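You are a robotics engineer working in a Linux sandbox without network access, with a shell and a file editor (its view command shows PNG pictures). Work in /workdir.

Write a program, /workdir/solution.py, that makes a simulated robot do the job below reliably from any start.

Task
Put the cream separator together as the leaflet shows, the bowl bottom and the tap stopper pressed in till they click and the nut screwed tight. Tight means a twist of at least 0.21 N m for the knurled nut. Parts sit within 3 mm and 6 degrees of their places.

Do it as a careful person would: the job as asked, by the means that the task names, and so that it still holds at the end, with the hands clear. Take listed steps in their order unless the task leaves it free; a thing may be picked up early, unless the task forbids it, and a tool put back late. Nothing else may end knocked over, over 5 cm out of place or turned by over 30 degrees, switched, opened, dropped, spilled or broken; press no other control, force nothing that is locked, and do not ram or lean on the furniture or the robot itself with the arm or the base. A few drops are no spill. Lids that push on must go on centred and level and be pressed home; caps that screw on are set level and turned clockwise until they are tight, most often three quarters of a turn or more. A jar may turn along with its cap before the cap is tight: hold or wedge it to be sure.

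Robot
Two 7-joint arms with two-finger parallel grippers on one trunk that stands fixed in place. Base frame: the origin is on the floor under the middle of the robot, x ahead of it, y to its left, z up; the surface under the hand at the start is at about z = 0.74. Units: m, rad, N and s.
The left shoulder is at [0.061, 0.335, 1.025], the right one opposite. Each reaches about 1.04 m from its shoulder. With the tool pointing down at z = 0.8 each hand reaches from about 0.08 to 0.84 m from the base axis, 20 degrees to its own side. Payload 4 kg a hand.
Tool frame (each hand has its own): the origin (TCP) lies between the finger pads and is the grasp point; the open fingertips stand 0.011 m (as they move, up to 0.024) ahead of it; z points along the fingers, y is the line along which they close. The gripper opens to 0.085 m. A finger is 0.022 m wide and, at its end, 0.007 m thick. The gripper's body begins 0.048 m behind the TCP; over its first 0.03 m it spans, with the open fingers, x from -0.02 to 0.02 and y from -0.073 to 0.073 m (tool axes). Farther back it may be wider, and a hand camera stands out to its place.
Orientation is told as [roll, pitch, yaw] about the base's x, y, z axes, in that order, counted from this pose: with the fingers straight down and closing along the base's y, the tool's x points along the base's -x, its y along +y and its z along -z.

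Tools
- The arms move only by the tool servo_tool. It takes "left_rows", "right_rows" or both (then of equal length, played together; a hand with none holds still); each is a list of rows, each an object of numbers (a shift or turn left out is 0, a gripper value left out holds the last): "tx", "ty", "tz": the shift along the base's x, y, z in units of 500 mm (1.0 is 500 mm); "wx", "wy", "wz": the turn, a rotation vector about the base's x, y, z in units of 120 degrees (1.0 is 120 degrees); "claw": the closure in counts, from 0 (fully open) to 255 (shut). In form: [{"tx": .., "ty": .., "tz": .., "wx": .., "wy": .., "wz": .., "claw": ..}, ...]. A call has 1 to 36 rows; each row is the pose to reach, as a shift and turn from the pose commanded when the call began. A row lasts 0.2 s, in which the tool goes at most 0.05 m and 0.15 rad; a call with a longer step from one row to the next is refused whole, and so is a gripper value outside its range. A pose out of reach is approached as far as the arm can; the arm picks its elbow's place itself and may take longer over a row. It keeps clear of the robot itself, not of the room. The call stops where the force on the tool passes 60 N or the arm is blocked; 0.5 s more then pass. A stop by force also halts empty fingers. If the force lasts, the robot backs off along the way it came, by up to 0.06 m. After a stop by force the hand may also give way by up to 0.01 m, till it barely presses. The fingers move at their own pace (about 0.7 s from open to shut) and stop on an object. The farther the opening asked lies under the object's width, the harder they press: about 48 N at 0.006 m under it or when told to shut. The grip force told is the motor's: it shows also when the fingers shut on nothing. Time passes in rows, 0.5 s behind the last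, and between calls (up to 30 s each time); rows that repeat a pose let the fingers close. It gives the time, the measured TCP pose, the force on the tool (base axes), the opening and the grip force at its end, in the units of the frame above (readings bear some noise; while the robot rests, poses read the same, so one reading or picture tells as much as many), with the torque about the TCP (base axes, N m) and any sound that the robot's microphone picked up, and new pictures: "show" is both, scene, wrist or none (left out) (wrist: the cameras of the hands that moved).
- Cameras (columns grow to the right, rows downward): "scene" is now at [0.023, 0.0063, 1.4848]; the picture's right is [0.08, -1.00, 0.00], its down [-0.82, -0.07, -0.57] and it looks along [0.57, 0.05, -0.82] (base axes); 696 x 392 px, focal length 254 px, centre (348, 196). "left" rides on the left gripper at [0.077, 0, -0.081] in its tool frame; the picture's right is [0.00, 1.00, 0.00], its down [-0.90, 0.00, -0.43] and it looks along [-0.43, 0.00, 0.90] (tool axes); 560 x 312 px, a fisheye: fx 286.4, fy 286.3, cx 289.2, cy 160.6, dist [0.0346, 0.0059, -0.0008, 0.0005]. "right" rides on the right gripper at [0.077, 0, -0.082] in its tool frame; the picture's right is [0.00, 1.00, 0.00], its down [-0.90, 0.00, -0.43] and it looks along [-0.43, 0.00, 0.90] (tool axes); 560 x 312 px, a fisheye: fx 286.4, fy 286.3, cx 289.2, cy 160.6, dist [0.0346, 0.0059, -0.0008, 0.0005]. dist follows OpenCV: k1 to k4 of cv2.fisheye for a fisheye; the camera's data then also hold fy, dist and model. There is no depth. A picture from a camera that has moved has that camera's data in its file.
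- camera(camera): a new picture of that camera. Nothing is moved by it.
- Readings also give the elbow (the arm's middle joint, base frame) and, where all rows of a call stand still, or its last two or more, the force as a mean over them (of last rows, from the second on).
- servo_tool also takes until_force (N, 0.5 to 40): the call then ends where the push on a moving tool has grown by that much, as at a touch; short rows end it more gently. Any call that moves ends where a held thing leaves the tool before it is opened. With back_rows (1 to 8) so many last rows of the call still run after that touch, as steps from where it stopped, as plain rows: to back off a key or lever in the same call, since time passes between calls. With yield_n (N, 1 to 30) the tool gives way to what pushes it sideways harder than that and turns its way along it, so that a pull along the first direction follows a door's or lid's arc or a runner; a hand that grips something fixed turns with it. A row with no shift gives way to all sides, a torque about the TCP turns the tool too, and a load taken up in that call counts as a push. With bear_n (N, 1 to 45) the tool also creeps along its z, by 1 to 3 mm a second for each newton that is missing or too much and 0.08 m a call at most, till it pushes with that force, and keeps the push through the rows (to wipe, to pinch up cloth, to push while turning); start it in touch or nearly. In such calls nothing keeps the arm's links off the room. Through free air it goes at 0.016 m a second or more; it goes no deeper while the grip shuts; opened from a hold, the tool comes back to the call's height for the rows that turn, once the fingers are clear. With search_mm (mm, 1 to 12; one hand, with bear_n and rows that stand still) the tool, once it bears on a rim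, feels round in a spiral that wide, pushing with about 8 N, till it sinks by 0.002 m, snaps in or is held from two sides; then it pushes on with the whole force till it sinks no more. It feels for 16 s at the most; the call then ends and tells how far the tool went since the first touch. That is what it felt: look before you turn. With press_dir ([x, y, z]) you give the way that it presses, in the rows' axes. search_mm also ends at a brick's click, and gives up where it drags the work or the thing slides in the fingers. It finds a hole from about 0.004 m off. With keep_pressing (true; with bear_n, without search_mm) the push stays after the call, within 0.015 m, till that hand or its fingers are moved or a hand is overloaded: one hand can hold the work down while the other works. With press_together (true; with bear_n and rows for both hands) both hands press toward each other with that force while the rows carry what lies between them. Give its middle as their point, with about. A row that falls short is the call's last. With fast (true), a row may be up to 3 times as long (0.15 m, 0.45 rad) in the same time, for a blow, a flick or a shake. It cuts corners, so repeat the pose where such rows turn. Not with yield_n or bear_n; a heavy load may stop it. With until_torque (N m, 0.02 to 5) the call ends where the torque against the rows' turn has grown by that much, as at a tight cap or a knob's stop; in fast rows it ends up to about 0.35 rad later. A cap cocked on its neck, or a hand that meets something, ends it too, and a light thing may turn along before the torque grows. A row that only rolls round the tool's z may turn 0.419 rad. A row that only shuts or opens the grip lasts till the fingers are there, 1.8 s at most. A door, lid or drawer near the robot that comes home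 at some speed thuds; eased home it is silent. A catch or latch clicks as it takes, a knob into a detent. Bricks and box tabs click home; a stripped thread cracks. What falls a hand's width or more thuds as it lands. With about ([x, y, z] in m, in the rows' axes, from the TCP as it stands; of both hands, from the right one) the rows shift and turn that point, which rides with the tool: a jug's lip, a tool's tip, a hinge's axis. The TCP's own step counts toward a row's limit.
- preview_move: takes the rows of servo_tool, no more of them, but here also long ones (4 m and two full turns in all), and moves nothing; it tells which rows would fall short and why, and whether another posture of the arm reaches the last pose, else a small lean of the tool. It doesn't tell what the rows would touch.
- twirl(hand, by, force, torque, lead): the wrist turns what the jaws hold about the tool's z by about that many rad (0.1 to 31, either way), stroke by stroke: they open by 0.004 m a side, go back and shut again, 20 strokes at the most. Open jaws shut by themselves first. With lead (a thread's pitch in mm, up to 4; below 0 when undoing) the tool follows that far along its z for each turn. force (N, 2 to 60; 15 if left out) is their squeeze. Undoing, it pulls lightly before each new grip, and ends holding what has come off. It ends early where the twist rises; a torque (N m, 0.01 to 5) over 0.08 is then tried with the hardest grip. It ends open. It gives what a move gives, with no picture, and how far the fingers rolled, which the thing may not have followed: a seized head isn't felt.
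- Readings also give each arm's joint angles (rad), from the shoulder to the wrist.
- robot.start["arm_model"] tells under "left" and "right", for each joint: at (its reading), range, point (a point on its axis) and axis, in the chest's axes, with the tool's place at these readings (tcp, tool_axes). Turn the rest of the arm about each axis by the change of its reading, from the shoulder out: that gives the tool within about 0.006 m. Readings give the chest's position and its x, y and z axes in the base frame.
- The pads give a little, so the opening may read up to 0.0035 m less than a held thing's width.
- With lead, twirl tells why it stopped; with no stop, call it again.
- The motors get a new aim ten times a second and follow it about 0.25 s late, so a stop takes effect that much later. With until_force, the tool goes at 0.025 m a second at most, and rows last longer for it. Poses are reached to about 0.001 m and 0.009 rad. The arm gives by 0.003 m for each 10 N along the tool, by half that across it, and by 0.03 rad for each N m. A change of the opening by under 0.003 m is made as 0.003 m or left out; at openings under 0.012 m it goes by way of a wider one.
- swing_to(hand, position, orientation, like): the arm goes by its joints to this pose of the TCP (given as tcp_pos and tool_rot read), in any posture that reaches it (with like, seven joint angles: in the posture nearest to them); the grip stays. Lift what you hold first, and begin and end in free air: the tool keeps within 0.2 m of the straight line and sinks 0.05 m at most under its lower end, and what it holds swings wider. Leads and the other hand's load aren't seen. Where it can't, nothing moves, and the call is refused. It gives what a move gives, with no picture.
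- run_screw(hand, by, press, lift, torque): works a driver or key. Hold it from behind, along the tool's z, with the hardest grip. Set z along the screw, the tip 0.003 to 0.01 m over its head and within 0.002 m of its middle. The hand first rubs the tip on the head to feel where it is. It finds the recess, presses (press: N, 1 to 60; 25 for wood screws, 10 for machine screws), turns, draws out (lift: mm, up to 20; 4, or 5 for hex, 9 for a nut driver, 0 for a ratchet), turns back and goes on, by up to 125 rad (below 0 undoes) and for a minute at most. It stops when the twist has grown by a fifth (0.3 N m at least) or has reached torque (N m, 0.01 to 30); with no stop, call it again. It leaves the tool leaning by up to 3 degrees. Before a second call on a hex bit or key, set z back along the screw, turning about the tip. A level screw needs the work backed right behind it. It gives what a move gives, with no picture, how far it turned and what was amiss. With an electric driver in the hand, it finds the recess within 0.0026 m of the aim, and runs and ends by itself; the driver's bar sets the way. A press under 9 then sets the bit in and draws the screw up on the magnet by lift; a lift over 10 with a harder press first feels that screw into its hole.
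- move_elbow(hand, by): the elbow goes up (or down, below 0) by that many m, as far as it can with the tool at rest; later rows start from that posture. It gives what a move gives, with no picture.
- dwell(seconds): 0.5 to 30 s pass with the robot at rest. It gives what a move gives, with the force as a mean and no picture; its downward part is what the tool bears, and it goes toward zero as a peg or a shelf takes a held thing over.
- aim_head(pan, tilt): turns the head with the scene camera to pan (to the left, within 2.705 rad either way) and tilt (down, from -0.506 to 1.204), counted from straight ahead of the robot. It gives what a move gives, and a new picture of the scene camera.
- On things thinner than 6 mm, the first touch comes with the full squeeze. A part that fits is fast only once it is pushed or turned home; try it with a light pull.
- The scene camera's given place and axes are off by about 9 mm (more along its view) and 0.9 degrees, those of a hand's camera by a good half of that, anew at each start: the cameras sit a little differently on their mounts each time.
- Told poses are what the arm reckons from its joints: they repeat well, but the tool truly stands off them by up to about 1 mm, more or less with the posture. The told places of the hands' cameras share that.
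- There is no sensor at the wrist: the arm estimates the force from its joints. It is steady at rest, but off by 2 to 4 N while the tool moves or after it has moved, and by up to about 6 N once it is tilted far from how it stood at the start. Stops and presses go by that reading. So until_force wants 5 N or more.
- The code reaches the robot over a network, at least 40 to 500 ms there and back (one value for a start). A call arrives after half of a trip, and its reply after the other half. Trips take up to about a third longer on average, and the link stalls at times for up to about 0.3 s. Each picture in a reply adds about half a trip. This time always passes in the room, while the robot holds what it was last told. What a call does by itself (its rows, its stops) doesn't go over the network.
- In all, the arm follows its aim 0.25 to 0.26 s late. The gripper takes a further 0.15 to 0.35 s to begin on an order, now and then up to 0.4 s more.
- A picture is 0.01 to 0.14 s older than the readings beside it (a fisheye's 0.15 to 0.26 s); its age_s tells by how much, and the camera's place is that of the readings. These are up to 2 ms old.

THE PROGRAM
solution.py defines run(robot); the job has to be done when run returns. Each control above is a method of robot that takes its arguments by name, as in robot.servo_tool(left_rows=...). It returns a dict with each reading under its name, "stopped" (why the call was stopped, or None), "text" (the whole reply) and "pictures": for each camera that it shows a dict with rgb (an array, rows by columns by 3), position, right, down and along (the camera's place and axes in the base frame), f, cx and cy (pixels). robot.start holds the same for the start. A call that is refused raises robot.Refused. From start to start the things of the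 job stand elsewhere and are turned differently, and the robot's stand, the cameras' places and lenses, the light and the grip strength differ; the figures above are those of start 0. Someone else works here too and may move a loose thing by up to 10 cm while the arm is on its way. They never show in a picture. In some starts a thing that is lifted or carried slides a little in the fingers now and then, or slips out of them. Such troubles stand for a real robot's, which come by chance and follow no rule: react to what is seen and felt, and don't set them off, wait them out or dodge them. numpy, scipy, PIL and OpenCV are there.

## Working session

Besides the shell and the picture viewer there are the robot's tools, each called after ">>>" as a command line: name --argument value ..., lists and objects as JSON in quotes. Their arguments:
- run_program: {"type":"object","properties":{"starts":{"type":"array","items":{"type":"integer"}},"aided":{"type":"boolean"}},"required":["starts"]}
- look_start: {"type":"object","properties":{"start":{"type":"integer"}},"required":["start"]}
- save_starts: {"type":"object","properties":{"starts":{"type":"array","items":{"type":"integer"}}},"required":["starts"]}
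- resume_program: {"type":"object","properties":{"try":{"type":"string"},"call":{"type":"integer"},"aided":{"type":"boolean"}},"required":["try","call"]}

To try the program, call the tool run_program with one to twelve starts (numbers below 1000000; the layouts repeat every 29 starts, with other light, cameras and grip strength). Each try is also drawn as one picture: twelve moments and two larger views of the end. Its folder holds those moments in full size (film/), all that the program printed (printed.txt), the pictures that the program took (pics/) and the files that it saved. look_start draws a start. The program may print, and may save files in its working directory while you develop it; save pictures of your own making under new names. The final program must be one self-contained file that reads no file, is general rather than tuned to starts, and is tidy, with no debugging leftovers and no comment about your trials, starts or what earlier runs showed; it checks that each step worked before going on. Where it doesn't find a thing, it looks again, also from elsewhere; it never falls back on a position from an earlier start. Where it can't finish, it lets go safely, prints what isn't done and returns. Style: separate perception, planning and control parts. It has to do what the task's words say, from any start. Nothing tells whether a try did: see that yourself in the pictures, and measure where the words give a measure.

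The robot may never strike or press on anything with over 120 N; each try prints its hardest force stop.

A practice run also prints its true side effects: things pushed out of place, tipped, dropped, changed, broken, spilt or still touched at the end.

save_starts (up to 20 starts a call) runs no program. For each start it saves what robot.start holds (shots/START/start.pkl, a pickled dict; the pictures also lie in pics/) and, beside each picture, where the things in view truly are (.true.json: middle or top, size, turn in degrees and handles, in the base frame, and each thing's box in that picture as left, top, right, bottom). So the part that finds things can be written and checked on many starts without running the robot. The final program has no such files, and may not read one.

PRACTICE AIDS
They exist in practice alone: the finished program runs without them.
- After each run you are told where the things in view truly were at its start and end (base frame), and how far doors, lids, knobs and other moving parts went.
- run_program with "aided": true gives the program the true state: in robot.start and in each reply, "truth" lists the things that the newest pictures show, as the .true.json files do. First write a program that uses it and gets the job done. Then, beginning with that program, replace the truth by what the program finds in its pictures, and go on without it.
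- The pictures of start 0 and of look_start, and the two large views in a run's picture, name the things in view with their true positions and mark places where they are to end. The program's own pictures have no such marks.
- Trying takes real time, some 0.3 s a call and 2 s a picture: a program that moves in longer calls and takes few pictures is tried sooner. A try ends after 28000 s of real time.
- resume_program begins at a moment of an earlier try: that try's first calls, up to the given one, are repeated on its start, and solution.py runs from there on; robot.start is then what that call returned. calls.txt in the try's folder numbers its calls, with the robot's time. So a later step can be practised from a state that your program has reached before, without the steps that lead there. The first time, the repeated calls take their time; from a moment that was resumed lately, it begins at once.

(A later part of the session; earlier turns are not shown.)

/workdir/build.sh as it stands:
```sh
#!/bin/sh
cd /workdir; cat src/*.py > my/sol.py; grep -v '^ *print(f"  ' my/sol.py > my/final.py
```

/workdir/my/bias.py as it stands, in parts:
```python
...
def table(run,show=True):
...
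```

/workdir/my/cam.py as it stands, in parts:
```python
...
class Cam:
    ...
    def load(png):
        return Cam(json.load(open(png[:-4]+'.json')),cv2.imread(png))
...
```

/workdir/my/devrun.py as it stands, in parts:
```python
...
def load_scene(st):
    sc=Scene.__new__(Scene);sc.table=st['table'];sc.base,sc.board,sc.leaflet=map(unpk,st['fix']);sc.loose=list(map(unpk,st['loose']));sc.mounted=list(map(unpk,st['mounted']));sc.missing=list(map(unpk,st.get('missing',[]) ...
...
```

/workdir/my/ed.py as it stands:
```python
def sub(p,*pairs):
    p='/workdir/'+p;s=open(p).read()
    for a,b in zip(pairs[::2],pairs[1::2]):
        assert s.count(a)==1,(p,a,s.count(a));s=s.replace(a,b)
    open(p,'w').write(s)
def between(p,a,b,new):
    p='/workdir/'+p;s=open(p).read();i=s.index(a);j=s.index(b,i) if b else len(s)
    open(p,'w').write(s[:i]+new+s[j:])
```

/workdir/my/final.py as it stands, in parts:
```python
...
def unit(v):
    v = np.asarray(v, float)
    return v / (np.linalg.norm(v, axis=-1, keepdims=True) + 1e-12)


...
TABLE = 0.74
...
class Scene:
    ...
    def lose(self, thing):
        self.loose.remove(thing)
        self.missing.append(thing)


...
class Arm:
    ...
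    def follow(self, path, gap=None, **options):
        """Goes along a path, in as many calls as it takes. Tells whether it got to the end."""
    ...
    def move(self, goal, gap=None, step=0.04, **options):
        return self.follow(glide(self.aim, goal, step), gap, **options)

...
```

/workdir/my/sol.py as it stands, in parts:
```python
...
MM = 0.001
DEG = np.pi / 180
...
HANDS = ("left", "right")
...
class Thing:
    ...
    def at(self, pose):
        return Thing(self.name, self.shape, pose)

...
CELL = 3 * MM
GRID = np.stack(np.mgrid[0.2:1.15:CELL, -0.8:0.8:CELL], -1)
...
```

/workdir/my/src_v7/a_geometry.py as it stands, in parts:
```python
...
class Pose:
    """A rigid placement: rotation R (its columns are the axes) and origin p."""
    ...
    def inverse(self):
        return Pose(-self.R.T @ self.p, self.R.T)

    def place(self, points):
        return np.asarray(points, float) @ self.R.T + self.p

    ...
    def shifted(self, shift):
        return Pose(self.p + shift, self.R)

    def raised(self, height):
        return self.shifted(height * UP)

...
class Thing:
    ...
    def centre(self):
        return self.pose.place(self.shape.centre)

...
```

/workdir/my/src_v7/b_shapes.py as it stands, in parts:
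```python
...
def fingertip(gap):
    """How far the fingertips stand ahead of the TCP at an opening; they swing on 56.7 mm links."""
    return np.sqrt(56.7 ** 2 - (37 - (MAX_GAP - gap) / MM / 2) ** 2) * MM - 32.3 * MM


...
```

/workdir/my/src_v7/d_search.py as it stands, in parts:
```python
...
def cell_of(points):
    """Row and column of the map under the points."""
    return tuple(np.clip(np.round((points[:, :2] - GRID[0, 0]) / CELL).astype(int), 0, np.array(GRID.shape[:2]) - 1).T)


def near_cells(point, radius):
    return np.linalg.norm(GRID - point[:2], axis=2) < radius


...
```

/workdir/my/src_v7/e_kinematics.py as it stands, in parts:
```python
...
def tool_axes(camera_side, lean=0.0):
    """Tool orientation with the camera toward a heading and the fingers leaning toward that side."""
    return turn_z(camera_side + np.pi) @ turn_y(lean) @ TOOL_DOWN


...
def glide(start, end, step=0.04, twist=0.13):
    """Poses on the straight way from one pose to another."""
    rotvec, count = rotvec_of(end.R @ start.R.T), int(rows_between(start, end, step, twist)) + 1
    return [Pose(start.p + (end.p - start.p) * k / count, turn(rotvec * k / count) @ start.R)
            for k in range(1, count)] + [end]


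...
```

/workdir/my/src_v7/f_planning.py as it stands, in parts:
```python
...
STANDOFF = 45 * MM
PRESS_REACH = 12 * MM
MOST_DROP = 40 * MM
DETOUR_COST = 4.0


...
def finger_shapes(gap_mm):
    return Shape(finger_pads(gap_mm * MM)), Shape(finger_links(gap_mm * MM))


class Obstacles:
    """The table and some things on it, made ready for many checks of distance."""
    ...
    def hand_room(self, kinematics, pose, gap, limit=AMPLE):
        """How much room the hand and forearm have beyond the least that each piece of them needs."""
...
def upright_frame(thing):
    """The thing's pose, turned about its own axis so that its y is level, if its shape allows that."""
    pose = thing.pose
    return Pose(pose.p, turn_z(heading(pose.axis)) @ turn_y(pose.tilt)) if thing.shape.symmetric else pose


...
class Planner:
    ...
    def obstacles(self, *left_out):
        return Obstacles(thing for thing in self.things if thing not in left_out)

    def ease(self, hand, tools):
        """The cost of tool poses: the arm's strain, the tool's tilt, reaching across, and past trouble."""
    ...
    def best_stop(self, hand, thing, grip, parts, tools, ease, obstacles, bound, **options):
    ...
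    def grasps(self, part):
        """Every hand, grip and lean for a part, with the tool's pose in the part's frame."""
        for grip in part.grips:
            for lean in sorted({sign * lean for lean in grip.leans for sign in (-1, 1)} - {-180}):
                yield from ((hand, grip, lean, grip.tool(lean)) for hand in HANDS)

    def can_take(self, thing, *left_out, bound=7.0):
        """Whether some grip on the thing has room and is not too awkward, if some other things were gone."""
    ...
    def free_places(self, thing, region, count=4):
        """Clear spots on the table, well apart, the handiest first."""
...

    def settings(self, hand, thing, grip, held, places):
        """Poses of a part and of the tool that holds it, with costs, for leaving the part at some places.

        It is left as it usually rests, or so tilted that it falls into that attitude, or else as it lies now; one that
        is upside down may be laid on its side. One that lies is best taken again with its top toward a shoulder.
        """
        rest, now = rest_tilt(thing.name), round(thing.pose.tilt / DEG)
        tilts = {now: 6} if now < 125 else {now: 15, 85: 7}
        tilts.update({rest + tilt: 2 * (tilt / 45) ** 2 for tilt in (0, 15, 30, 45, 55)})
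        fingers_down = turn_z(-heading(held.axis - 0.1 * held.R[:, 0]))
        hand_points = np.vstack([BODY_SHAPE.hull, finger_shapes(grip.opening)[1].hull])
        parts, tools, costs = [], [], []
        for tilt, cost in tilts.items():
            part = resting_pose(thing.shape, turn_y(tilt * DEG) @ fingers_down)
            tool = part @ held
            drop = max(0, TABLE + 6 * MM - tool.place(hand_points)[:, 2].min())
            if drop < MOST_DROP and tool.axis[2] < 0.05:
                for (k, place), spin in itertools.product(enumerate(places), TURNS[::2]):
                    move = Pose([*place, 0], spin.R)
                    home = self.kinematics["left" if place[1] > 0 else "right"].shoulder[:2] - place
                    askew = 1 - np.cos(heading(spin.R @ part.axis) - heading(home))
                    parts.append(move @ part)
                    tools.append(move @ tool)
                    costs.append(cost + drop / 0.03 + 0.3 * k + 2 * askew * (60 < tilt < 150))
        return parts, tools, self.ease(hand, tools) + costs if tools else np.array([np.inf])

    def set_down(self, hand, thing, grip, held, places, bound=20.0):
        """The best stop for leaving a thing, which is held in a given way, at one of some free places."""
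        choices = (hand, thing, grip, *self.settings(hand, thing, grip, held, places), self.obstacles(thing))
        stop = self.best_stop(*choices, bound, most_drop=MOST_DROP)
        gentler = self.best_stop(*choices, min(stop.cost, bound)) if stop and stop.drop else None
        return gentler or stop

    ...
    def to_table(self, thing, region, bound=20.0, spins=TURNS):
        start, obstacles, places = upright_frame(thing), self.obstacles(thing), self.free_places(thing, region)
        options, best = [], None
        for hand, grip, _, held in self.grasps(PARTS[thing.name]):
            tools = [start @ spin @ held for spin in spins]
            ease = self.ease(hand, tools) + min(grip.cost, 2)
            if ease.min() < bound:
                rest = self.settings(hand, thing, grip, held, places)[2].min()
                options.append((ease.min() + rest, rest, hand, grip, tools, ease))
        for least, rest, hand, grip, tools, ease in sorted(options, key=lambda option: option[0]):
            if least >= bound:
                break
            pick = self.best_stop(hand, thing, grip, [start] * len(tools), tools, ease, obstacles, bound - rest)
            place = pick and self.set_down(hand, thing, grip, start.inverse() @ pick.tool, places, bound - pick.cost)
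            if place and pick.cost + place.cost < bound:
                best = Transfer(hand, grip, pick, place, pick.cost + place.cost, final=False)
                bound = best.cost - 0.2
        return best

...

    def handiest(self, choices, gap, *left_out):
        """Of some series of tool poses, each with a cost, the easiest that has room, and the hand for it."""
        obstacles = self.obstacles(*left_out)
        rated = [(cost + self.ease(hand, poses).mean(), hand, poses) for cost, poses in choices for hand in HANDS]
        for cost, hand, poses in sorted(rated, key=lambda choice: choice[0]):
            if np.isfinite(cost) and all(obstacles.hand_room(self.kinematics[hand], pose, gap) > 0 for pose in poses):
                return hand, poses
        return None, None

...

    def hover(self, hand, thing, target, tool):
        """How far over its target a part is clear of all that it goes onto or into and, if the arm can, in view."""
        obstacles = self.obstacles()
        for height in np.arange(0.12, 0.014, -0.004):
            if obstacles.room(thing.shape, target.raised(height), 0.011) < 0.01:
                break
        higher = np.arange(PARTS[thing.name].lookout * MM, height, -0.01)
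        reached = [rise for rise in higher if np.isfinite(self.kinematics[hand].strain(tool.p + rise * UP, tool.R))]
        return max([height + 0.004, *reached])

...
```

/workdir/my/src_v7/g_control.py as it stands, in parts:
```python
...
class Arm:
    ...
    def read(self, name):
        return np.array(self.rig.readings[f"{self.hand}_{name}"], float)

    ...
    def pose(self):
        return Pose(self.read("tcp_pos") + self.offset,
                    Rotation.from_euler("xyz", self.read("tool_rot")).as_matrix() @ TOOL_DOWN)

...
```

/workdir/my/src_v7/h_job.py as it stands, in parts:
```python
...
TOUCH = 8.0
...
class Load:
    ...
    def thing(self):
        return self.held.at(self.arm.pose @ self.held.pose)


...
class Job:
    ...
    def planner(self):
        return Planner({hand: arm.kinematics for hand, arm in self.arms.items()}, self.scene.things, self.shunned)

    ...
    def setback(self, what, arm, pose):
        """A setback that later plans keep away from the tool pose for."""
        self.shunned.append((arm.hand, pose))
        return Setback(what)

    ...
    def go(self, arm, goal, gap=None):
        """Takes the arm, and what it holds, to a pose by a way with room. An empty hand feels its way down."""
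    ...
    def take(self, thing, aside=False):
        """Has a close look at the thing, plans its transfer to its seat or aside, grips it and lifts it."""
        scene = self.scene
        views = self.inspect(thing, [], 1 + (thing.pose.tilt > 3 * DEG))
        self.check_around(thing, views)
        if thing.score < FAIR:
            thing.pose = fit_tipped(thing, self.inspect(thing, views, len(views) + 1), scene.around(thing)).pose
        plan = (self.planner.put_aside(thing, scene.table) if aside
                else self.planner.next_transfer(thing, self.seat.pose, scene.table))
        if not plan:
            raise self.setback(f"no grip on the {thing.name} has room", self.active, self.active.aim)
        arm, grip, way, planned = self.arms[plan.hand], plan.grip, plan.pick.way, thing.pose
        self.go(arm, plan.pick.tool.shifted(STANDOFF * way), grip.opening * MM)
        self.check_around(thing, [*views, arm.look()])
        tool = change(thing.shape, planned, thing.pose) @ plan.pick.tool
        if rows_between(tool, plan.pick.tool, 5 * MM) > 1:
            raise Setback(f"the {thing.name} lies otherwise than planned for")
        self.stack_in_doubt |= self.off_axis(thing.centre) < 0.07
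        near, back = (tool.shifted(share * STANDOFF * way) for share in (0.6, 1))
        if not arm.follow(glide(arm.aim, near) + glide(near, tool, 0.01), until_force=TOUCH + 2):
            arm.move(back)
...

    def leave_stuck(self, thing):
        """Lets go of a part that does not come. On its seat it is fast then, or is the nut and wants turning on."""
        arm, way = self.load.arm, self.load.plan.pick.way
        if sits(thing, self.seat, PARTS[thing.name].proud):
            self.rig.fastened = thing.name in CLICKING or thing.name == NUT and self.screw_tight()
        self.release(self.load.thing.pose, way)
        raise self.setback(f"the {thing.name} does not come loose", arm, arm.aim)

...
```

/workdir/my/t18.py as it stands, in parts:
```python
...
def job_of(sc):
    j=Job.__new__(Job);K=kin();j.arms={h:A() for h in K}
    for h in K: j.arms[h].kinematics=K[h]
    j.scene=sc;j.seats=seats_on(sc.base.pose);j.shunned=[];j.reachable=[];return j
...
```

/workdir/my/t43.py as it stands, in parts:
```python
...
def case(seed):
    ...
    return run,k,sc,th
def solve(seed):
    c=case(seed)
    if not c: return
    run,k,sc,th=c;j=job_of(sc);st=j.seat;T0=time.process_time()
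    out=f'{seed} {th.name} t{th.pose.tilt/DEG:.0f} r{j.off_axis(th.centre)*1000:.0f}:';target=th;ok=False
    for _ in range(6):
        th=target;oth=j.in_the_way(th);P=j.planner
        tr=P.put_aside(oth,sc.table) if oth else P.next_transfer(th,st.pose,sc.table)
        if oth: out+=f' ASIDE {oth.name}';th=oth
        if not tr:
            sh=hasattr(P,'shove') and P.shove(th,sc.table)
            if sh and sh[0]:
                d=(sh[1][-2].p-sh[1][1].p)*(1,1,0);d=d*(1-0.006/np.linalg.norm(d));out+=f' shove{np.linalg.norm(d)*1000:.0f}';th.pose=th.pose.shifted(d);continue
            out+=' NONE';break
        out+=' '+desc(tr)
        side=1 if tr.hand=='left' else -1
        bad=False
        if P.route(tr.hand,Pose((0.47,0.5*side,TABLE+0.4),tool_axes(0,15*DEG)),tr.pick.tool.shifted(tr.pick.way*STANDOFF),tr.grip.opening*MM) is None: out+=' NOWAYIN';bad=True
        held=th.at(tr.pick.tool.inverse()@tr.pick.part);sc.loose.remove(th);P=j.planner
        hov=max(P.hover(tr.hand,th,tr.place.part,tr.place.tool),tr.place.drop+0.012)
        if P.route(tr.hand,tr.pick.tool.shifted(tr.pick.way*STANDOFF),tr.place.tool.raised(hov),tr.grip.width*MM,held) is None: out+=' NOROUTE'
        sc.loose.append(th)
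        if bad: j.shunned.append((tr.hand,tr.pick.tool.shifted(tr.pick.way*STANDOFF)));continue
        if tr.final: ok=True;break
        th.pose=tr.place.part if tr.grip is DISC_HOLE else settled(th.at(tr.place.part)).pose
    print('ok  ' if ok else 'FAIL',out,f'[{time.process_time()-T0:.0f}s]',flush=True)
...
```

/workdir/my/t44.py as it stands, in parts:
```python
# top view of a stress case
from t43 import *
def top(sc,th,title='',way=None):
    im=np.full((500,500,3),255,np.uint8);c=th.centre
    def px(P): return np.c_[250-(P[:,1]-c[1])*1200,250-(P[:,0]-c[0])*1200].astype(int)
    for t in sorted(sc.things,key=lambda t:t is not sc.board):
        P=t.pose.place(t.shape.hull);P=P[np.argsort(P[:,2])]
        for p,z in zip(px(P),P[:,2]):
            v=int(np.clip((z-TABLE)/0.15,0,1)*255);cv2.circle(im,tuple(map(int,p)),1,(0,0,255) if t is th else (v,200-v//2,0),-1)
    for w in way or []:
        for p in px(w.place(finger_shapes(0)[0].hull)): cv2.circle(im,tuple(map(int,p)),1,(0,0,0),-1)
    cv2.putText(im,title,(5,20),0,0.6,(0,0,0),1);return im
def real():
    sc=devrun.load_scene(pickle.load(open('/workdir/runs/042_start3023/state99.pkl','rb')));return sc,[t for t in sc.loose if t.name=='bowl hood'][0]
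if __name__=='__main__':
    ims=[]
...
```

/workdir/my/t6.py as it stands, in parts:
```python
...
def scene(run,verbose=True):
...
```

```bash
cd /workdir/my; cat > t46.py <<'EOF'
from t44 import *
sc,th=case(38)[2:];j=job_of(sc);P=j.planner
start,obst=upright_frame(th),P.obstacles(th);places=P.free_places(th,sc.table)
for hand,grip,lean,held in P.grasps(PARTS[th.name]):
    tools=[start@spin@held for spin in TURNS];e=P.ease(hand,tools)
    pick=P.best_stop(hand,th,grip,[start]*len(tools),tools,e,obst,20)
    if pick:
        h=start.inverse()@pick.tool;parts,tools,c=P.settings(hand,th,grip,h,places);print(hand,grip,lean,pick.cost,len(parts),np.sort(c)[:5])
        print(P.set_down(hand,th,grip,h,places))
        for k in np.argsort(c)[:3]:
            print([ (d,round(min(obst.hand_room(P.kinematics[hand],tools[k].raised(d*MM),g*MM) for g in(grip.width,grip.opening))/MM,1)) for d in (0,1.5,3,5)], tools[k].axis, parts[k].tilt/DEG)
            itself=Obstacles([th.at(parts[k])]);print([round(itself.hand_room(P.kinematics[hand],tools[k].raised(b),grip.opening*MM)/MM,1) for b in (0,.012,.026,.045)])
EOF
export OMP_NUM_THREADS=1 OPENBLAS_NUM_THREADS=1; python3 t46.py; grep -c . t43b.log; grep -v '^ok' t43b.log
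```

```text
right Grip(radius=0, height=60, depth=3, width=12, opening=26, leans=(70, 90, 110, 130, 160, 180), band=None, squeeze=7.0, cost=2, roll=0.0) -110 3.4566369678275737 288 [inf inf inf inf inf]
None
[(0, np.float64(2.9)), (1.5, np.float64(4.4)), (3, np.float64(5.9)), (5, np.float64(7.9))] [ 0.407 -0.    -0.914] 86.0
[np.float64(3.3), np.float64(8.0), 8.0, 8.0]
[(0, np.float64(2.9)), (1.5, np.float64(4.4)), (3, np.float64(5.9)), (5, np.float64(7.9))] [ 0.352  0.203 -0.914] 86.0
[np.float64(3.3), np.float64(8.0), 8.0, 8.0]
[(0, np.float64(-16.8)), (1.5, np.float64(-16.7)), (3, np.float64(-16.5)), (5, np.float64(-16.3))] [ 0.203  0.352 -0.914] 86.0
[np.float64(3.3), np.float64(8.0), 8.0, 8.0]
right Grip(radius=0, height=60, depth=3, width=12, opening=26, leans=(70, 90, 110, 130, 160, 180), band=None, squeeze=7.0, cost=2, roll=0.0) 110 0.6200585099630969 288 [inf inf inf inf inf]
None
[(0, np.float64(2.9)), (1.5, np.float64(4.4)), (3, np.float64(5.9)), (5, np.float64(7.9))] [ 0.407  0.    -0.914] 86.0
[np.float64(3.3), np.float64(8.0), 8.0, 8.0]
[(0, np.float64(2.9)), (1.5, np.float64(4.4)), (3, np.float64(5.9)), (5, np.float64(7.9))] [ 0.352  0.203 -0.914] 86.0
[np.float64(3.3), np.float64(8.0), 8.0, 8.0]
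[(0, np.float64(-16.8)), (1.5, np.float64(-16.7)), (3, np.float64(-16.5)), (5, np.float64(-16.3))] [ 0.203  0.352 -0.914] 86.0
[np.float64(3.3), np.float64(8.0), 8.0, 8.0]
20
```

```bash
cd /workdir/my; cat ed.py; grep -n "free_places" ../src/*.py; sleep 420; grep -c . t43b.log; grep -v '^ok' t43b.log
```

```text
def sub(p,*pairs):
    p='/workdir/'+p;s=open(p).read()
    for a,b in zip(pairs[::2],pairs[1::2]):
        assert s.count(a)==1,(p,a,s.count(a));s=s.replace(a,b)
    open(p,'w').write(s)
def between(p,a,b,new):
    p='/workdir/'+p;s=open(p).read();i=s.index(a);j=s.index(b,i) if b else len(s)
    open(p,'w').write(s[:i]+new+s[j:])
../src/f_planning.py:350:    def free_places(self, thing, region, count=4):
../src/f_planning.py:425:        start, obstacles, places = upright_frame(thing), self.obstacles(thing), self.free_places(thing, region)
../src/h_job.py:330:        places = planner.free_places(load.thing, self.scene.table)
226
FAIL 104 bowl bottom t111 r157: NONE [31s]
FAIL 132 milk distributor t110 r167: NONE [10s]
FAIL 171 milk distributor t110 r100: NONE [19s]
FAIL 289 cone disc t0 r219: NONE [7s]
```

```bash
cd /workdir/my; sleep 200; grep -c . t43b.log; grep -v '^ok' t43b.log; grep -E 'NOROUTE|NOWAYIN' t43b.log | cut -c1-160; python3 t44.py $(grep -v '^ok' t43b.log | cut -d' ' -f2)
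```

```text
312
FAIL 104 bowl bottom t111 r157: NONE [31s]
FAIL 132 milk distributor t110 r167: NONE [10s]
FAIL 171 milk distributor t110 r100: NONE [19s]
FAIL 289 cone disc t0 r219: NONE [7s]
FAIL 335 milk float t88 r98: NONE [11s]
FAIL 350 tap stopper t86 r142: NONE [15s]
FAIL 376 tap stopper t86 r249: NONE [7s]
ok   192 milk float t149 r153: l* c10.5 l140 t9 d31 NOROUTE l c0.3 l0 t0 [5s]
ok   367 cone disc t180 r224: r* c9.8 l130 t50 r c5.8 l24 t61 d5 NOROUTE [9s]
```

View /workdir/my/a.png

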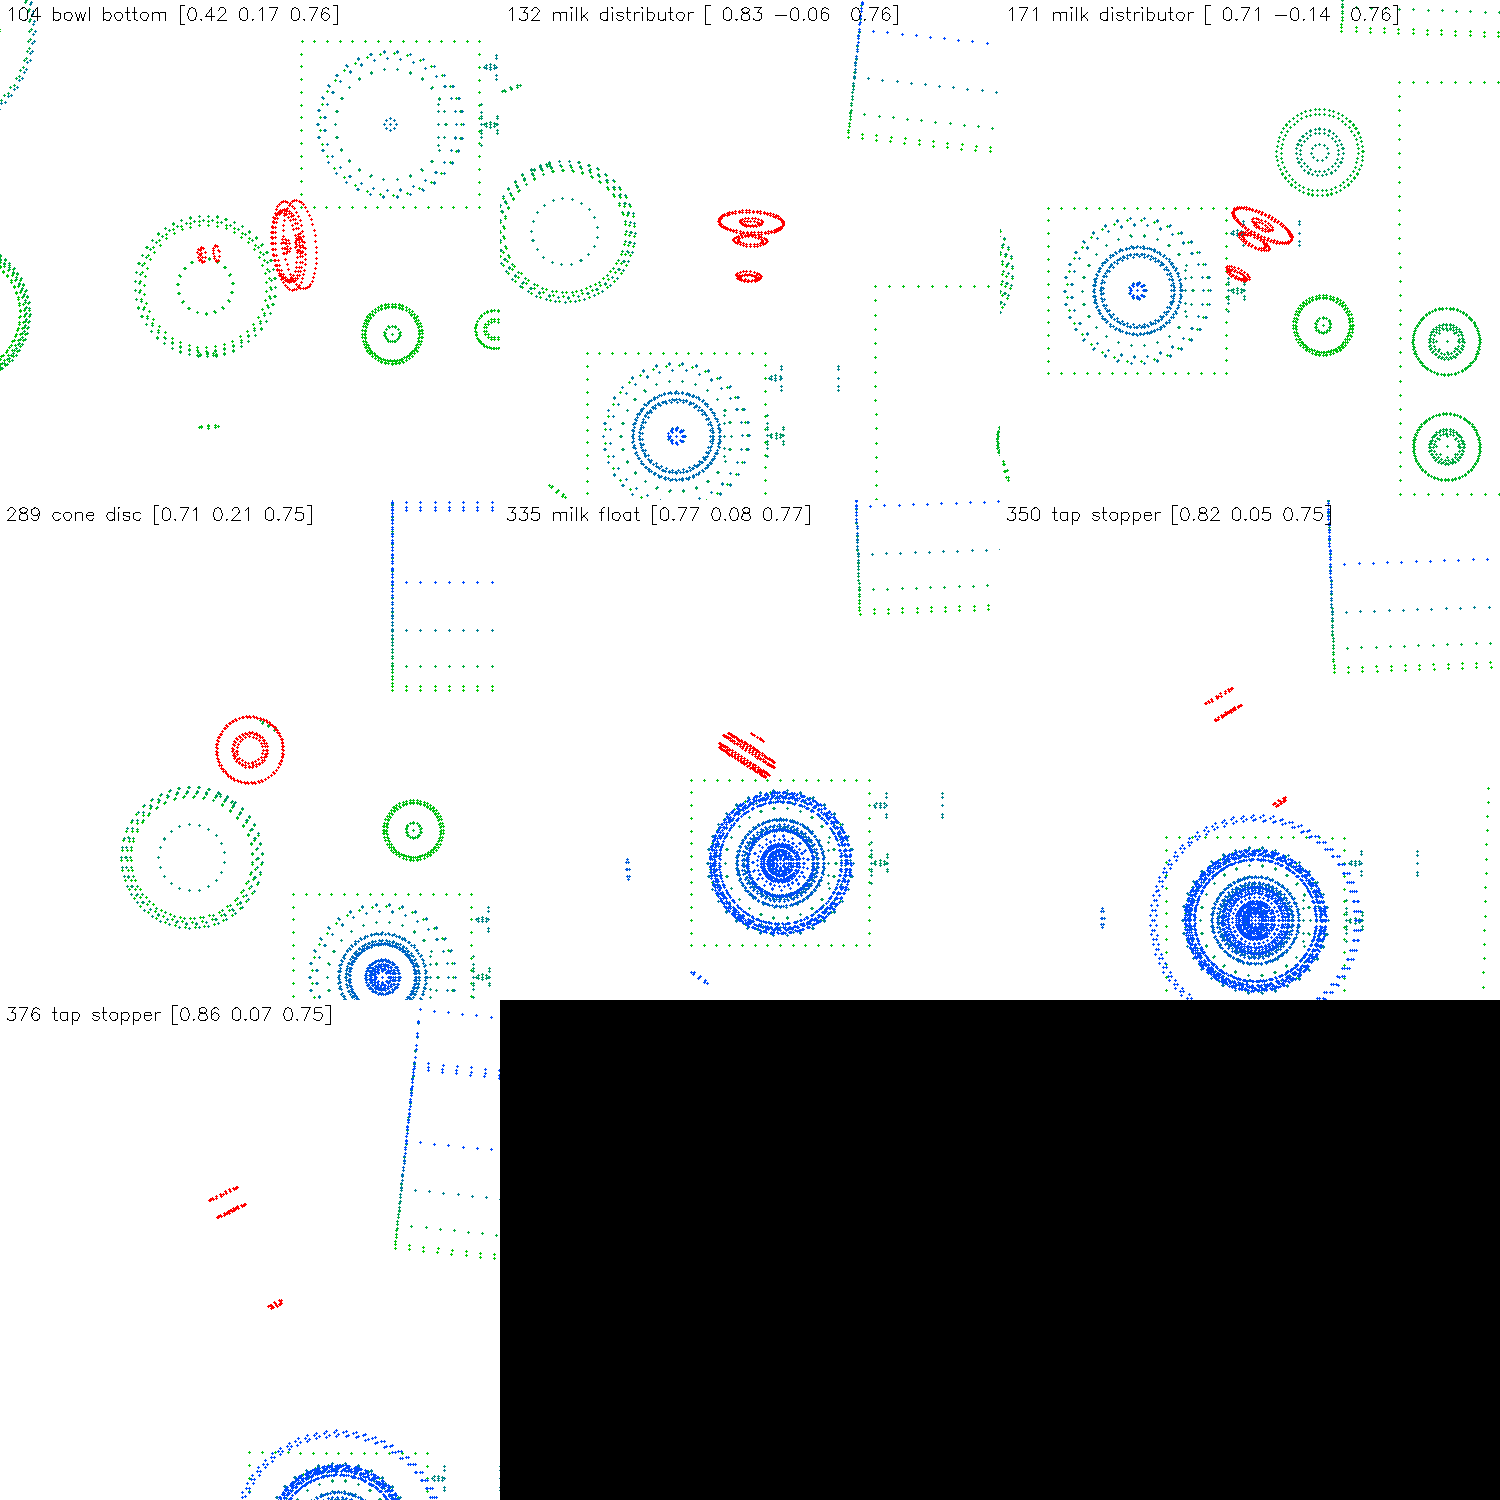

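```bash
cd /workdir/my; grep -n "def tool_axes" -A6 sol.py; grep -n "def near_cells" -A4 sol.py; grep -n "^CELL\|^GRID" sol.py; grep -n "def glide" -A8 sol.py; grep -n "class Shape" -A45 sol.py | head -70; grep -n "def strain" -A22 sol.py
```

```text
1242:def tool_axes(camera_side, lean=0.0):
1243-    """Tool orientation with the camera toward a heading and the fingers leaning toward that side."""
1244-    return turn_z(camera_side + np.pi) @ turn_y(lean) @ TOOL_DOWN
1245-
1246-
1247-def rows_between(a, b, step=0.04, twist=0.13):
1248-    """How many rows of a servo call it takes to get from one pose to another."""
779:def near_cells(point, radius):
780-    return np.linalg.norm(GRID - point[:2], axis=2) < radius
781-
782-
783-def plan_view(views, layers, height, unseen=0.0):
758:CELL = 3 * MM
759:GRID = np.stack(np.mgrid[0.2:1.15:CELL, -0.8:0.8:CELL], -1)
1252:def glide(start, end, step=0.04, twist=0.13):
1253-    """Poses on the straight way from one pose to another."""
1254-    rotvec, count = rotvec_of(end.R @ start.R.T), int(rows_between(start, end, step, twist)) + 1
1255-    return [Pose(start.p + (end.p - start.p) * k / count, turn(rotvec * k / count) @ start.R)
1256-            for k in range(1, count)] + [end]
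1257-
1258-
1259-class Kinematics:
1260-    """One arm's joints, from the model that the robot tells."""
268:class Shape:
269-    """The union of solids. Those in `plain` take up room but are not matched in pictures."""
270-
271-    def __init__(self, solids, plain=(), symmetric=True):
272-        self.seen, self.solids, self.symmetric = list(solids), [*solids, *plain], symmetric
273-        rough = np.vstack([s.corners(5 * MM) for s in self.solids])
274-        self.low, self.high = rough.min(0), rough.max(0)
275-        self.centre = (self.low + self.high) / 2
276-        self.radius = np.linalg.norm(rough - self.centre, axis=1).max()
277-        self.hull = np.vstack([s.corners(np.clip(self.radius / 12, 3 * MM, 12 * MM)) for s in self.solids])
278-        self.spacing = float(np.clip(self.radius / 12, 2 * MM, 12 * MM))
279-        skins = [s.surface(1.5 * self.spacing) for s in self.seen]
280-        self.skin = np.vstack([points for points, _ in skins])
281-        self.skin_normal = np.vstack([normals for _, normals in skins])
282-        self.skin_colour = np.concatenate([[s.colour] * len(points) for s, (points, _) in zip(self.seen, skins)])
283-
284-    @cached_property
285-    def body(self):
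286-        """The shape without what sticks out from it sideways."""
287-        return self if self.symmetric else Shape(self.seen[:1])
288-
289-    @cached_property
290-    def pipe(self):
291-        """What sticks out from the shape sideways."""
292-        return Shape(self.seen[1:])
293-
294-    @cached_property
295-    def dense(self):
296-        """Points all over the surface, at most 2 mm apart."""
297-        return np.vstack([points for s in self.solids for points in (s.surface(2 * MM)[0], s.corners(2 * MM))])
298-
299-    def distance(self, points):
300-        return np.min([s.distance(points) for s in self.solids], axis=0)
301-
302-    def hides(self, points, eye):
303-        return np.any([s.hides(points, eye) for s in self.solids], axis=0)
304-
305-    def edges(self, eye, spacing=None):
306-        """Visible edge points with their tangents, outward directions, weights and colours."""
307-        parts = [s.edges(eye, spacing or self.spacing) for s in self.seen]
308-        colour = np.concatenate([np.full(len(part[0]), s.colour) for s, part in zip(self.seen, parts)])
309-        points, tangents, out, weight = (np.concatenate(column) for column in zip(*parts))
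310-        keep = ~self.hides(points + 0.2 * MM * out, eye)
311-        return points[keep], tangents[keep], out[keep], weight[keep], colour[keep]
312-
313-    def visible_skin(self, eye, most=120):
1311:    def strain(self, p, R):
1312-        """How awkward tool poses are for the arm: 0 at ease, infinite where out of reach."""
1313-        joints, stretch = self.upright_posture(p, R)
1314-        _, lift, _, bend, roll, pitch, spin = np.moveaxis(joints, -1, 0)
1315-        from_chest = p - self.hand * R[..., 2] - self.chest
1316-        from_trunk = np.linalg.norm(np.maximum(from_chest, (-np.inf, -np.inf, 0)), axis=-1)
1317-        overs = ((stretch - 0.68) / 0.04, (bend - 2.15) / 0.25, (pitch - 1.75) / 0.2, (0.45 - pitch) / 0.25,
1318-                 (np.abs(spin) - 2.4) / 0.35, (np.abs(roll) - 1.9) / 0.6, (0.2 - lift) / 0.3,
1319-                 (0.33 - from_trunk) / 0.045)
1320-        cost = sum(np.maximum(over, 0) ** 2 for over in overs)
1321-        beyond = ((stretch > self.STRETCH) | (bend > 2.47) | (pitch > 2.0) | (np.abs(spin) > 2.95)
1322-                  | (np.abs(roll) > 2.8) | (from_trunk < 0.25))
1323-        return np.where(beyond, np.inf, cost)
1324-
1325-    def within_reach(self, pose, stretch=0.715):
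1326-        """The pose, drawn level toward the shoulder if it lies too far out."""
1327-        line = pose.p - self.hand * pose.axis - self.shoulder
1328-        out = np.hypot(line[0], line[1])
1329-        allowed = np.sqrt(max(stretch ** 2 - line[2] ** 2, 0.01))
1330-        return pose.shifted(min(0.0, allowed - out) * level(heading(line)))
1331-
1332-    def eased(self, pose, height):
1333-        """The pose lifted to a height, and drawn in or leaned outward as far as the arm needs."""
```

```bash
cd /workdir/my; cat > /tmp/e1.py <<'EOF'
import sys;sys.path.insert(0,'/workdir/my')
from ed import *
F='src/f_planning.py'
between(F,'    def free_places(self','    def settings(self','''    def spots(self, hand, thing, region):
        """Two maps of the table: the room that a thing would have at each spot, and how handy it would lie there."""
        taken, shoulder = cv2.dilate((~region).astype(np.uint8), None, iterations=6), self.kinematics[hand].shoulder
        for other in self.things:
            if other is not thing:
                cells = np.array(cell_of(other.pose.place(other.shape.hull))[::-1], np.int32).T
                cv2.fillConvexPoly(taken, cv2.convexHull(np.ascontiguousarray(cells)), 1)
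        room = cv2.distanceTransform(1 - taken, cv2.DIST_L2, 3) * CELL - thing.shape.radius
        reach = np.linalg.norm(GRID - shoulder[:2], axis=2)
        return room, np.minimum(room, 0.08) - 0.6 * np.maximum(np.abs(reach - 0.5) - 0.08, 0)

    def free_places(self, hand, thing, region, count=4):
        """Clear spots on the table, well apart, the handiest first."""
        room, worth = self.spots(hand, thing, region)
        worth, places = np.where(room < 0.012, -np.inf, worth - 0.1 * np.linalg.norm(GRID - thing.centre[:2], axis=2)), []
        while len(places) < count and np.isfinite(worth.max()):
            places.append(GRID.reshape(-1, 2)[worth.argmax()])
            worth[near_cells(places[-1], 0.12)] = -np.inf
        return places

''')
sub(F,'''        worth, places = np.where(room < 0.012, -np.inf, worth - 0.1 * np.linalg.norm(GRID - thing.centre[:2], axis=2)), []
''','''        worth = np.where(room < 0.012, -np.inf, worth - 0.1 * np.linalg.norm(GRID - thing.centre[:2], axis=2))
        places = []
''','''        start, obstacles, places = upright_frame(thing), self.obstacles(thing), self.free_places(thing, region)
        options, best = [], None
''','''        start, obstacles, options, best = upright_frame(thing), self.obstacles(thing), [], None
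        places = {hand: self.free_places(hand, thing, region) for hand in HANDS}
''','self.settings(hand, thing, grip, held, places)[2].min()','self.settings(hand, thing, grip, held, places[hand])[2].min()',
'''            place = pick and self.set_down(hand, thing, grip, start.inverse() @ pick.tool, places, bound - pick.cost)
''','''            place = pick and self.set_down(hand, thing, grip, start.inverse() @ pick.tool, places[hand],
                                           bound - pick.cost)
''','''    def hover(self''','''    def slide(self, thing, way, region):
        """How far, up to a limit, the thing can slide one way without meeting another or leaving the table."""
        obstacles, start = self.obstacles(thing), thing.pose.raised(2 * MM)
        snug = min(obstacles.room(thing.shape, start), 0) - MM
        for distance in np.arange(0.01, LONGEST_SHOVE, 0.01):
            if (obstacles.room(thing.shape, start.shifted(distance * way)) < snug
                    or not region[cell_of(thing.centre + [(distance + 0.05) * way])].all()):
                break
        return distance - 0.01

    def shove(self, thing, region):
        """A hand and its poses for pushing a thing to a handier spot with shut fingers: over, down, along, and away."""
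        points, pads, choices = thing.pose.place(thing.shape.hull), finger_shapes(0)[0].hull, []
        worth = np.maximum(*(self.spots(hand, thing, region)[1] for hand in HANDS))
        heights = np.arange(points[:, 2].min() + 2.5 * MM, points[:, 2].max() - 2 * MM, 0.011)[:3]
        for way in map(level, np.arange(0, 360, 30) * DEG):
            distance = self.slide(thing, way, region)
            cost = -40 * worth[cell_of(thing.centre + [distance * way])][0] - 30 * distance
            for side, lean, height in itertools.product(range(0, 360, 45), (0, 20, 40), heights):
                R = tool_axes(side * DEG, lean * DEG)
                tips = thing.centre + (((points - thing.centre) @ way).min() - 0.016) * way
                first = Pose([*(tips - fingertip(0) * R[:, 2])[:2], height - (pads @ R[2]).min()], R)
                along = glide(first, first.shifted((distance + 6 * MM) * way), 0.01)
                poses = [first.raised(STANDOFF), first, *along, along[-2], along[-2].raised(STANDOFF)] if along[1:] else []
                if distance > 0.015 and Obstacles([thing]).hand_room(self.kinematics["left"], first, 0.0) > MM:
                    choices.append((cost + 50 * (height - heights[0]), poses))
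        return self.handiest(choices, 0.0, thing)

    def hover(self''','MOST_DROP = 40 * MM\n','MOST_DROP = 40 * MM\nLONGEST_SHOVE = 0.095\n')
sub('src/h_job.py','planner.free_places(load.thing,','planner.free_places(load.arm.hand, load.thing,')
EOF
python3 /tmp/e1.py; ../build.sh
python3 - <<'EOF'
import re
s=open('/workdir/my/t43.py').read()
s=s.replace("d=(sh[1][-2].p-sh[1][1].p)*(1,1,0);d=d*(1-0.006/np.linalg.norm(d));out+=f' shove{np.linalg.norm(d)*1000:.0f}'","d=(sh[1][-3].p-sh[1][1].p)*(1,1,0);d=d*(1-0.008/np.linalg.norm(d));out+=f' shove{np.round(d[:2]*1000)}'")
s=s.replace("    c=case(seed)\n    if not c: return\n","    c=case(seed) if seed>=0 else (0,0,*real())\n    if not c: return\n")
s=s.replace("def solve(seed):","def real():\n    sc=devrun.load_scene(pickle.load(open('/workdir/runs/042_start3023/state99.pkl','rb')));return sc,[t for t in sc.loose if t.name=='bowl hood'][0]\ndef solve(seed):")
open('/workdir/my/t43.py','w').write(s)
EOF
export OMP_NUM_THREADS=1 OPENBLAS_NUM_THREADS=1; python3 t43.py - -1 38 64 104 132 171 289 335 350 376 | cut -c1-200
```

```text
ok   38 tap stopper t86 r239: r* c3.9 l110 t24 r c2.3 l58 t29 [3s]
ok   -1 bowl hood t121 r161: shove[39. 68.] r* c5.0 l90 t34 r c0.1 l0 t0 [22s]
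ok   64 tap stopper t86 r212: shove[ 0. 78.] r c1.8 l66 t24 [27s]
ok   104 bowl bottom t111 r157: shove[  0. -28.] r* c6.8 l105 t16 r c0.4 l0 t0 [40s]
FAIL 171 milk distributor t110 r100: NONE [19s]
FAIL 289 cone disc t0 r219: shove[-9. 16.] NONE [15s]
FAIL 132 milk distributor t110 r167: shove[  0. -78.] shove[ 0. 78.] shove[  0. -78.] shove[ 0. 78.] shove[  0. -78.] shove[ 0. 78.] [70s]
FAIL 335 milk float t88 r98: NONE [12s]
ok   376 tap stopper t86 r249: shove[-39.  68.] l* c2.3 l105 t24 l c3.1 l66 t26 [9s]
FAIL 350 tap stopper t86 r142: shove[-18.   0.] NONE [34s]
```

```bash
cd /workdir/my; cat > /tmp/e2.py <<'EOF'
import sys;sys.path.insert(0,'/workdir/my')
from ed import *
F='src/f_planning.py'
between(F,'    def slide(self','    def hover(self','''    def slides(self, thing, region):
        """Ways and distances over which a thing meets no other and stays on the table, with costs for where it ends."""
        obstacles = self.obstacles(thing)
        snug = min(obstacles.room(thing.shape, thing.pose.raised(2 * MM)), 0) - MM
        worth = np.maximum(*(self.spots(hand, thing, region)[1] for hand in HANDS))
        for way in map(level, np.arange(0, 360, 30) * DEG):
            for distance in range(10, max(SHOVES) + 1, 10):
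                moved = thing.at(thing.pose.shifted(distance * MM * way))
                end, beyond = zip(*cell_of(np.array([moved.centre, moved.centre + 0.05 * way])))
                if obstacles.room(thing.shape, moved.pose.raised(2 * MM)) < snug or not region[beyond]:
                    break
                if distance in SHOVES:
                    yield way, distance * MM, -40 * worth[end] - 0.02 * distance - 4 * self.can_take(moved, thing)

    def shove(self, thing, region):
        """A hand and its poses for pushing a thing to a handier spot with shut fingers: over, down, along, and away."""
        points, pads, choices = thing.pose.place(thing.shape.hull), finger_shapes(0)[0].hull, []
        heights = np.arange(points[:, 2].min() + 2.5 * MM, points[:, 2].max() - 2 * MM, 0.011)[:3]
        for way, distance, cost in self.slides(thing, region):
            behind = thing.centre + ((points - thing.centre) @ way).min() * way
            for side, lean, height in itertools.product(range(0, 360, 30), (0, 20, 40, 60), heights):
                R = tool_axes(side * DEG, lean * DEG)
                tips = pads[pads @ R[2] < (pads @ R[2]).min() + 0.025] @ R.T
                spot = behind - tips.mean(0) - ((tips - tips.mean(0)) @ way).max() * way - 5 * MM * way
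                first = Pose([*spot[:2], height - tips[:, 2].min()], R)
                along = glide(first, first.shifted((distance + 5 * MM) * way), 0.01)
                choices.append((cost + 50 * (height - heights[0]),
                                [first.raised(STANDOFF), first, *along, along[-2], along[-2].raised(STANDOFF)]))
        return self.handiest(choices, 0.0, thing, until=2)

''')
sub(F,'LONGEST_SHOVE = 0.095\n','SHOVES = (20, 50, 80)\n',
'''    def handiest(self, choices, gap, *left_out):
        """Of some series of tool poses, each with a cost, the easiest that has room, and the hand for it."""
        obstacles = self.obstacles(*left_out)
''','''    def handiest(self, choices, gap, *left_out, until=0):
        """Of some series of tool poses, each with a cost, the easiest that has room, and the hand for it.

        Some things may be touched, though not by the poses `until` a given one.
        """
        strict, lenient = self.obstacles(), self.obstacles(*left_out)
''','''            if np.isfinite(cost) and all(obstacles.hand_room(self.kinematics[hand], pose, gap) > 0 for pose in poses):
''','''            if np.isfinite(cost) and all((strict if k < until else lenient).hand_room(self.kinematics[hand], pose, gap)
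                                         > 0 for k, pose in enumerate(poses)):
''')
EOF
python3 /tmp/e2.py; ../build.sh
sed -i 's/d=d\*(1-0.008/j.shunned.append((sh[0],sh[1][1]));d=d*(1-0.005/' t43.py
export OMP_NUM_THREADS=1 OPENBLAS_NUM_THREADS=1; timeout 570 python3 t43.py - -1 64 132 171 335 350 376 104 289 | cut -c1-200
```

```text
ok   -1 bowl hood t121 r161: shove[43. 25.] r* c5.9 l90 t42 r c0.1 l0 t0 [26s]
ok   64 tap stopper t86 r212: shove[ 0. 80.] r c1.8 l66 t24 [29s]
FAIL 171 milk distributor t110 r100: NONE [35s]
ok   132 milk distributor t110 r167: shove[ 10. -17.] r* c4.1 l90 t20 r c0.5 l10 t10 [40s]
FAIL 350 tap stopper t86 r142: shove[-25. -43.] NONE [111s]
FAIL 335 milk float t88 r98: shove[  0. -20.] shove[  0. -50.] NONE [119s]
ok   376 tap stopper t86 r249: shove[-69.  40.] l* c2.2 l105 t24 l c3.1 l66 t26 [30s]
ok   104 bowl bottom t111 r157: shove[ 10. -17.] r* c6.8 l105 t16 r c0.4 l0 t0 [44s]
FAIL 289 cone disc t0 r219: shove[ 0. 20.] shove[-17. -10.] shove[10. 17.] shove[-10. -17.] shove[ 0. 20.] shove[-10. -17.] [117s]
```

```bash
cd /workdir/my; cat > /tmp/e3.py <<'EOF'
import sys;sys.path.insert(0,'/workdir/my')
from ed import *
F='src/h_job.py'
sub(F,'''        if not plan:
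            raise self.setback(f"no grip on the {thing.name} has room", self.active, self.active.aim)
''','''        if not plan:
            self.shove(thing)
            raise self.setback(f"no grip on the {thing.name} had room", self.active, self.active.aim)
''','''    def leave_stuck(self''','''    def shove(self, thing):
        """Pushes a part that lies on the table or the board to a handier spot, if there is a way to."""
        low = thing.pose.place(thing.shape.hull)[:, 2].min() < TABLE + 0.02
        hand, way = self.planner.shove(thing, self.scene.table) if low else (None, None)
        if not hand:
            return
        arm, (over, first, *along, _) = self.arms[hand], way
        arm.grip(0.0)
        self.go(arm, over)
        self.shunned.append((hand, first))
        if arm.move(first, step=0.01, until_force=TOUCH) and not arm.follow(along, until_force=TOUCH + 2):
            arm.move(arm.aim.shifted(0.008 * unit(first.p - along[-1].p)))
        thing.pose = thing.pose.shifted((arm.aim.p - first.p) * (1, 1, 0))
        self.scene.lose(thing)
        arm.move(arm.aim.raised(STANDOFF), step=0.015)

    def leave_stuck(self''')
EOF
python3 /tmp/e3.py; ../build.sh; awk 'length>120' final.py; grep -n "360\|361\|362" ../runs/042_start3023/calls.txt | head; cat wrapper.py; cmp wrapper.py ../solution.py
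echo "042_start3023 10 h=[t for t in job.scene.loose if t.name=='bowl hood'][0]; h.pose=Pose((.647,-.124,.98)); job.scene.lose(h); job.last=12" > resume.txt
```

```text
183:183 361.3 s servo_tool
184:184 362.4 s servo_tool
185:185 362.6 s camera
360:360 642.3 s servo_tool
361:361 643.4 s servo_tool
362:362 645.3 s servo_tool
import sys;sys.path.insert(0,'/workdir/my')
import devrun
def run(robot): devrun.run(robot)
```

>>> resume_program --try "042_start3023" --call 361 --aided true

```text
start 3023: the program ran to its end; ended at 1114 s after 135 calls; force stops 0; side effects: none; picture: runs/043_start3023/film.png
truly, at the start (base frame, m): rubber ring middle [0.561, -0.403, 0.762], turned -96.0 degrees; milk distributor middle [0.736, -0.006, 0.765], turned 92.0 degrees; cone disc middle [0.405, -0.205, 0.77], turned -96.0 degrees; cone disc middle [0.396, -0.295, 0.77], turned -96.0 degrees; cone disc middle [0.386, -0.384, 0.77], turned -96.0 degrees; cone disc middle [0.493, -0.215, 0.77], turned -96.0 degrees; cone disc middle [0.483, -0.304, 0.77], turned -96.0 degrees; cone disc middle [0.474, -0.394, 0.77], turned -96.0 degrees; necked disc middle [0.571, -0.313, 0.776], turned -96.0 degrees; bowl hood middle [0.723, -0.248, 0.778], turned -29.0 degrees; skim milk spout middle [0.786, 0.145, 0.774], turned -161.0 degrees; cream spout middle [0.442, 0.133, 0.758], turned -132.0 degrees; float chamber middle [0.383, 0.36, 0.76], turned 158.0 degrees; milk tank middle [0.603, 0.424, 0.786], turned -139.0 degrees; milk float middle [0.619, 0.156, 0.752], turned 50.0 degrees; bowl bottom middle [0.511, -0.122, 0.767], turned -64.0 degrees
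truly, at the end (base frame, m): rubber ring middle [0.575, 0.0, 0.845], turned -68.0 degrees; milk distributor middle [0.575, 0.0, 0.871], turned 97.0 degrees; cone disc middle [0.575, 0.0, 0.863], turned -82.0 degrees; cone disc middle [0.575, 0.001, 0.871], turned -74.0 degrees; cone disc middle [0.575, 0.001, 0.879], turned -50.0 degrees; cone disc middle [0.575, 0.0, 0.859], turned -86.0 degrees; cone disc middle [0.575, 0.0, 0.867], turned -74.0 degrees; cone disc middle [0.575, 0.001, 0.875], turned -59.0 degrees; necked disc middle [0.575, 0.001, 0.889], turned -70.0 degrees; bowl hood middle [0.575, 0.0, 0.878], turned -78.0 degrees; skim milk spout middle [0.786, 0.145, 0.774], turned -161.0 degrees; cream spout middle [0.442, 0.133, 0.758], turned -132.0 degrees; float chamber middle [0.383, 0.36, 0.76], turned 158.0 degrees; milk tank middle [0.603, 0.424, 0.786], turned -139.0 degrees; milk float middle [0.619, 0.156, 0.752], turned 50.0 degrees; bowl bottom middle [0.575, 0.0, 0.877], turned -106.0 degrees
Step 11: no grip on the bowl hood had room.
Not mounted: skim milk spout, cream spout, float chamber, milk float, milk tank, tap stopper.
```

```bash
cd /workdir/my; python3 lg.py 043_start3023 | cut -c1-200 | head -80
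```

```text
10@345 |ASIDE None 6s@359 |Step 11: no grip on the bowl hood had room.@372 PrF c5.3 l-90 h0.53 h0.62 |rests 0.1 PrT c0.1 l-0 h0.52 h0.61 |rests -0.4 |[ 0.2 -0.4 0. ] t0.5 yaw -0.0 s0.75
11@451 PrT c6.5 l1 h0.74 h0.66 |rests 9.1 |6.3  |3.4  |2.6 the twist at the wri |[-0.1 0.2 0. ] t0.6 yaw -0.0 s0.81
12@479 |Not mounted: skim milk spout, cream spout, float chamber, mi@480
12@480
```

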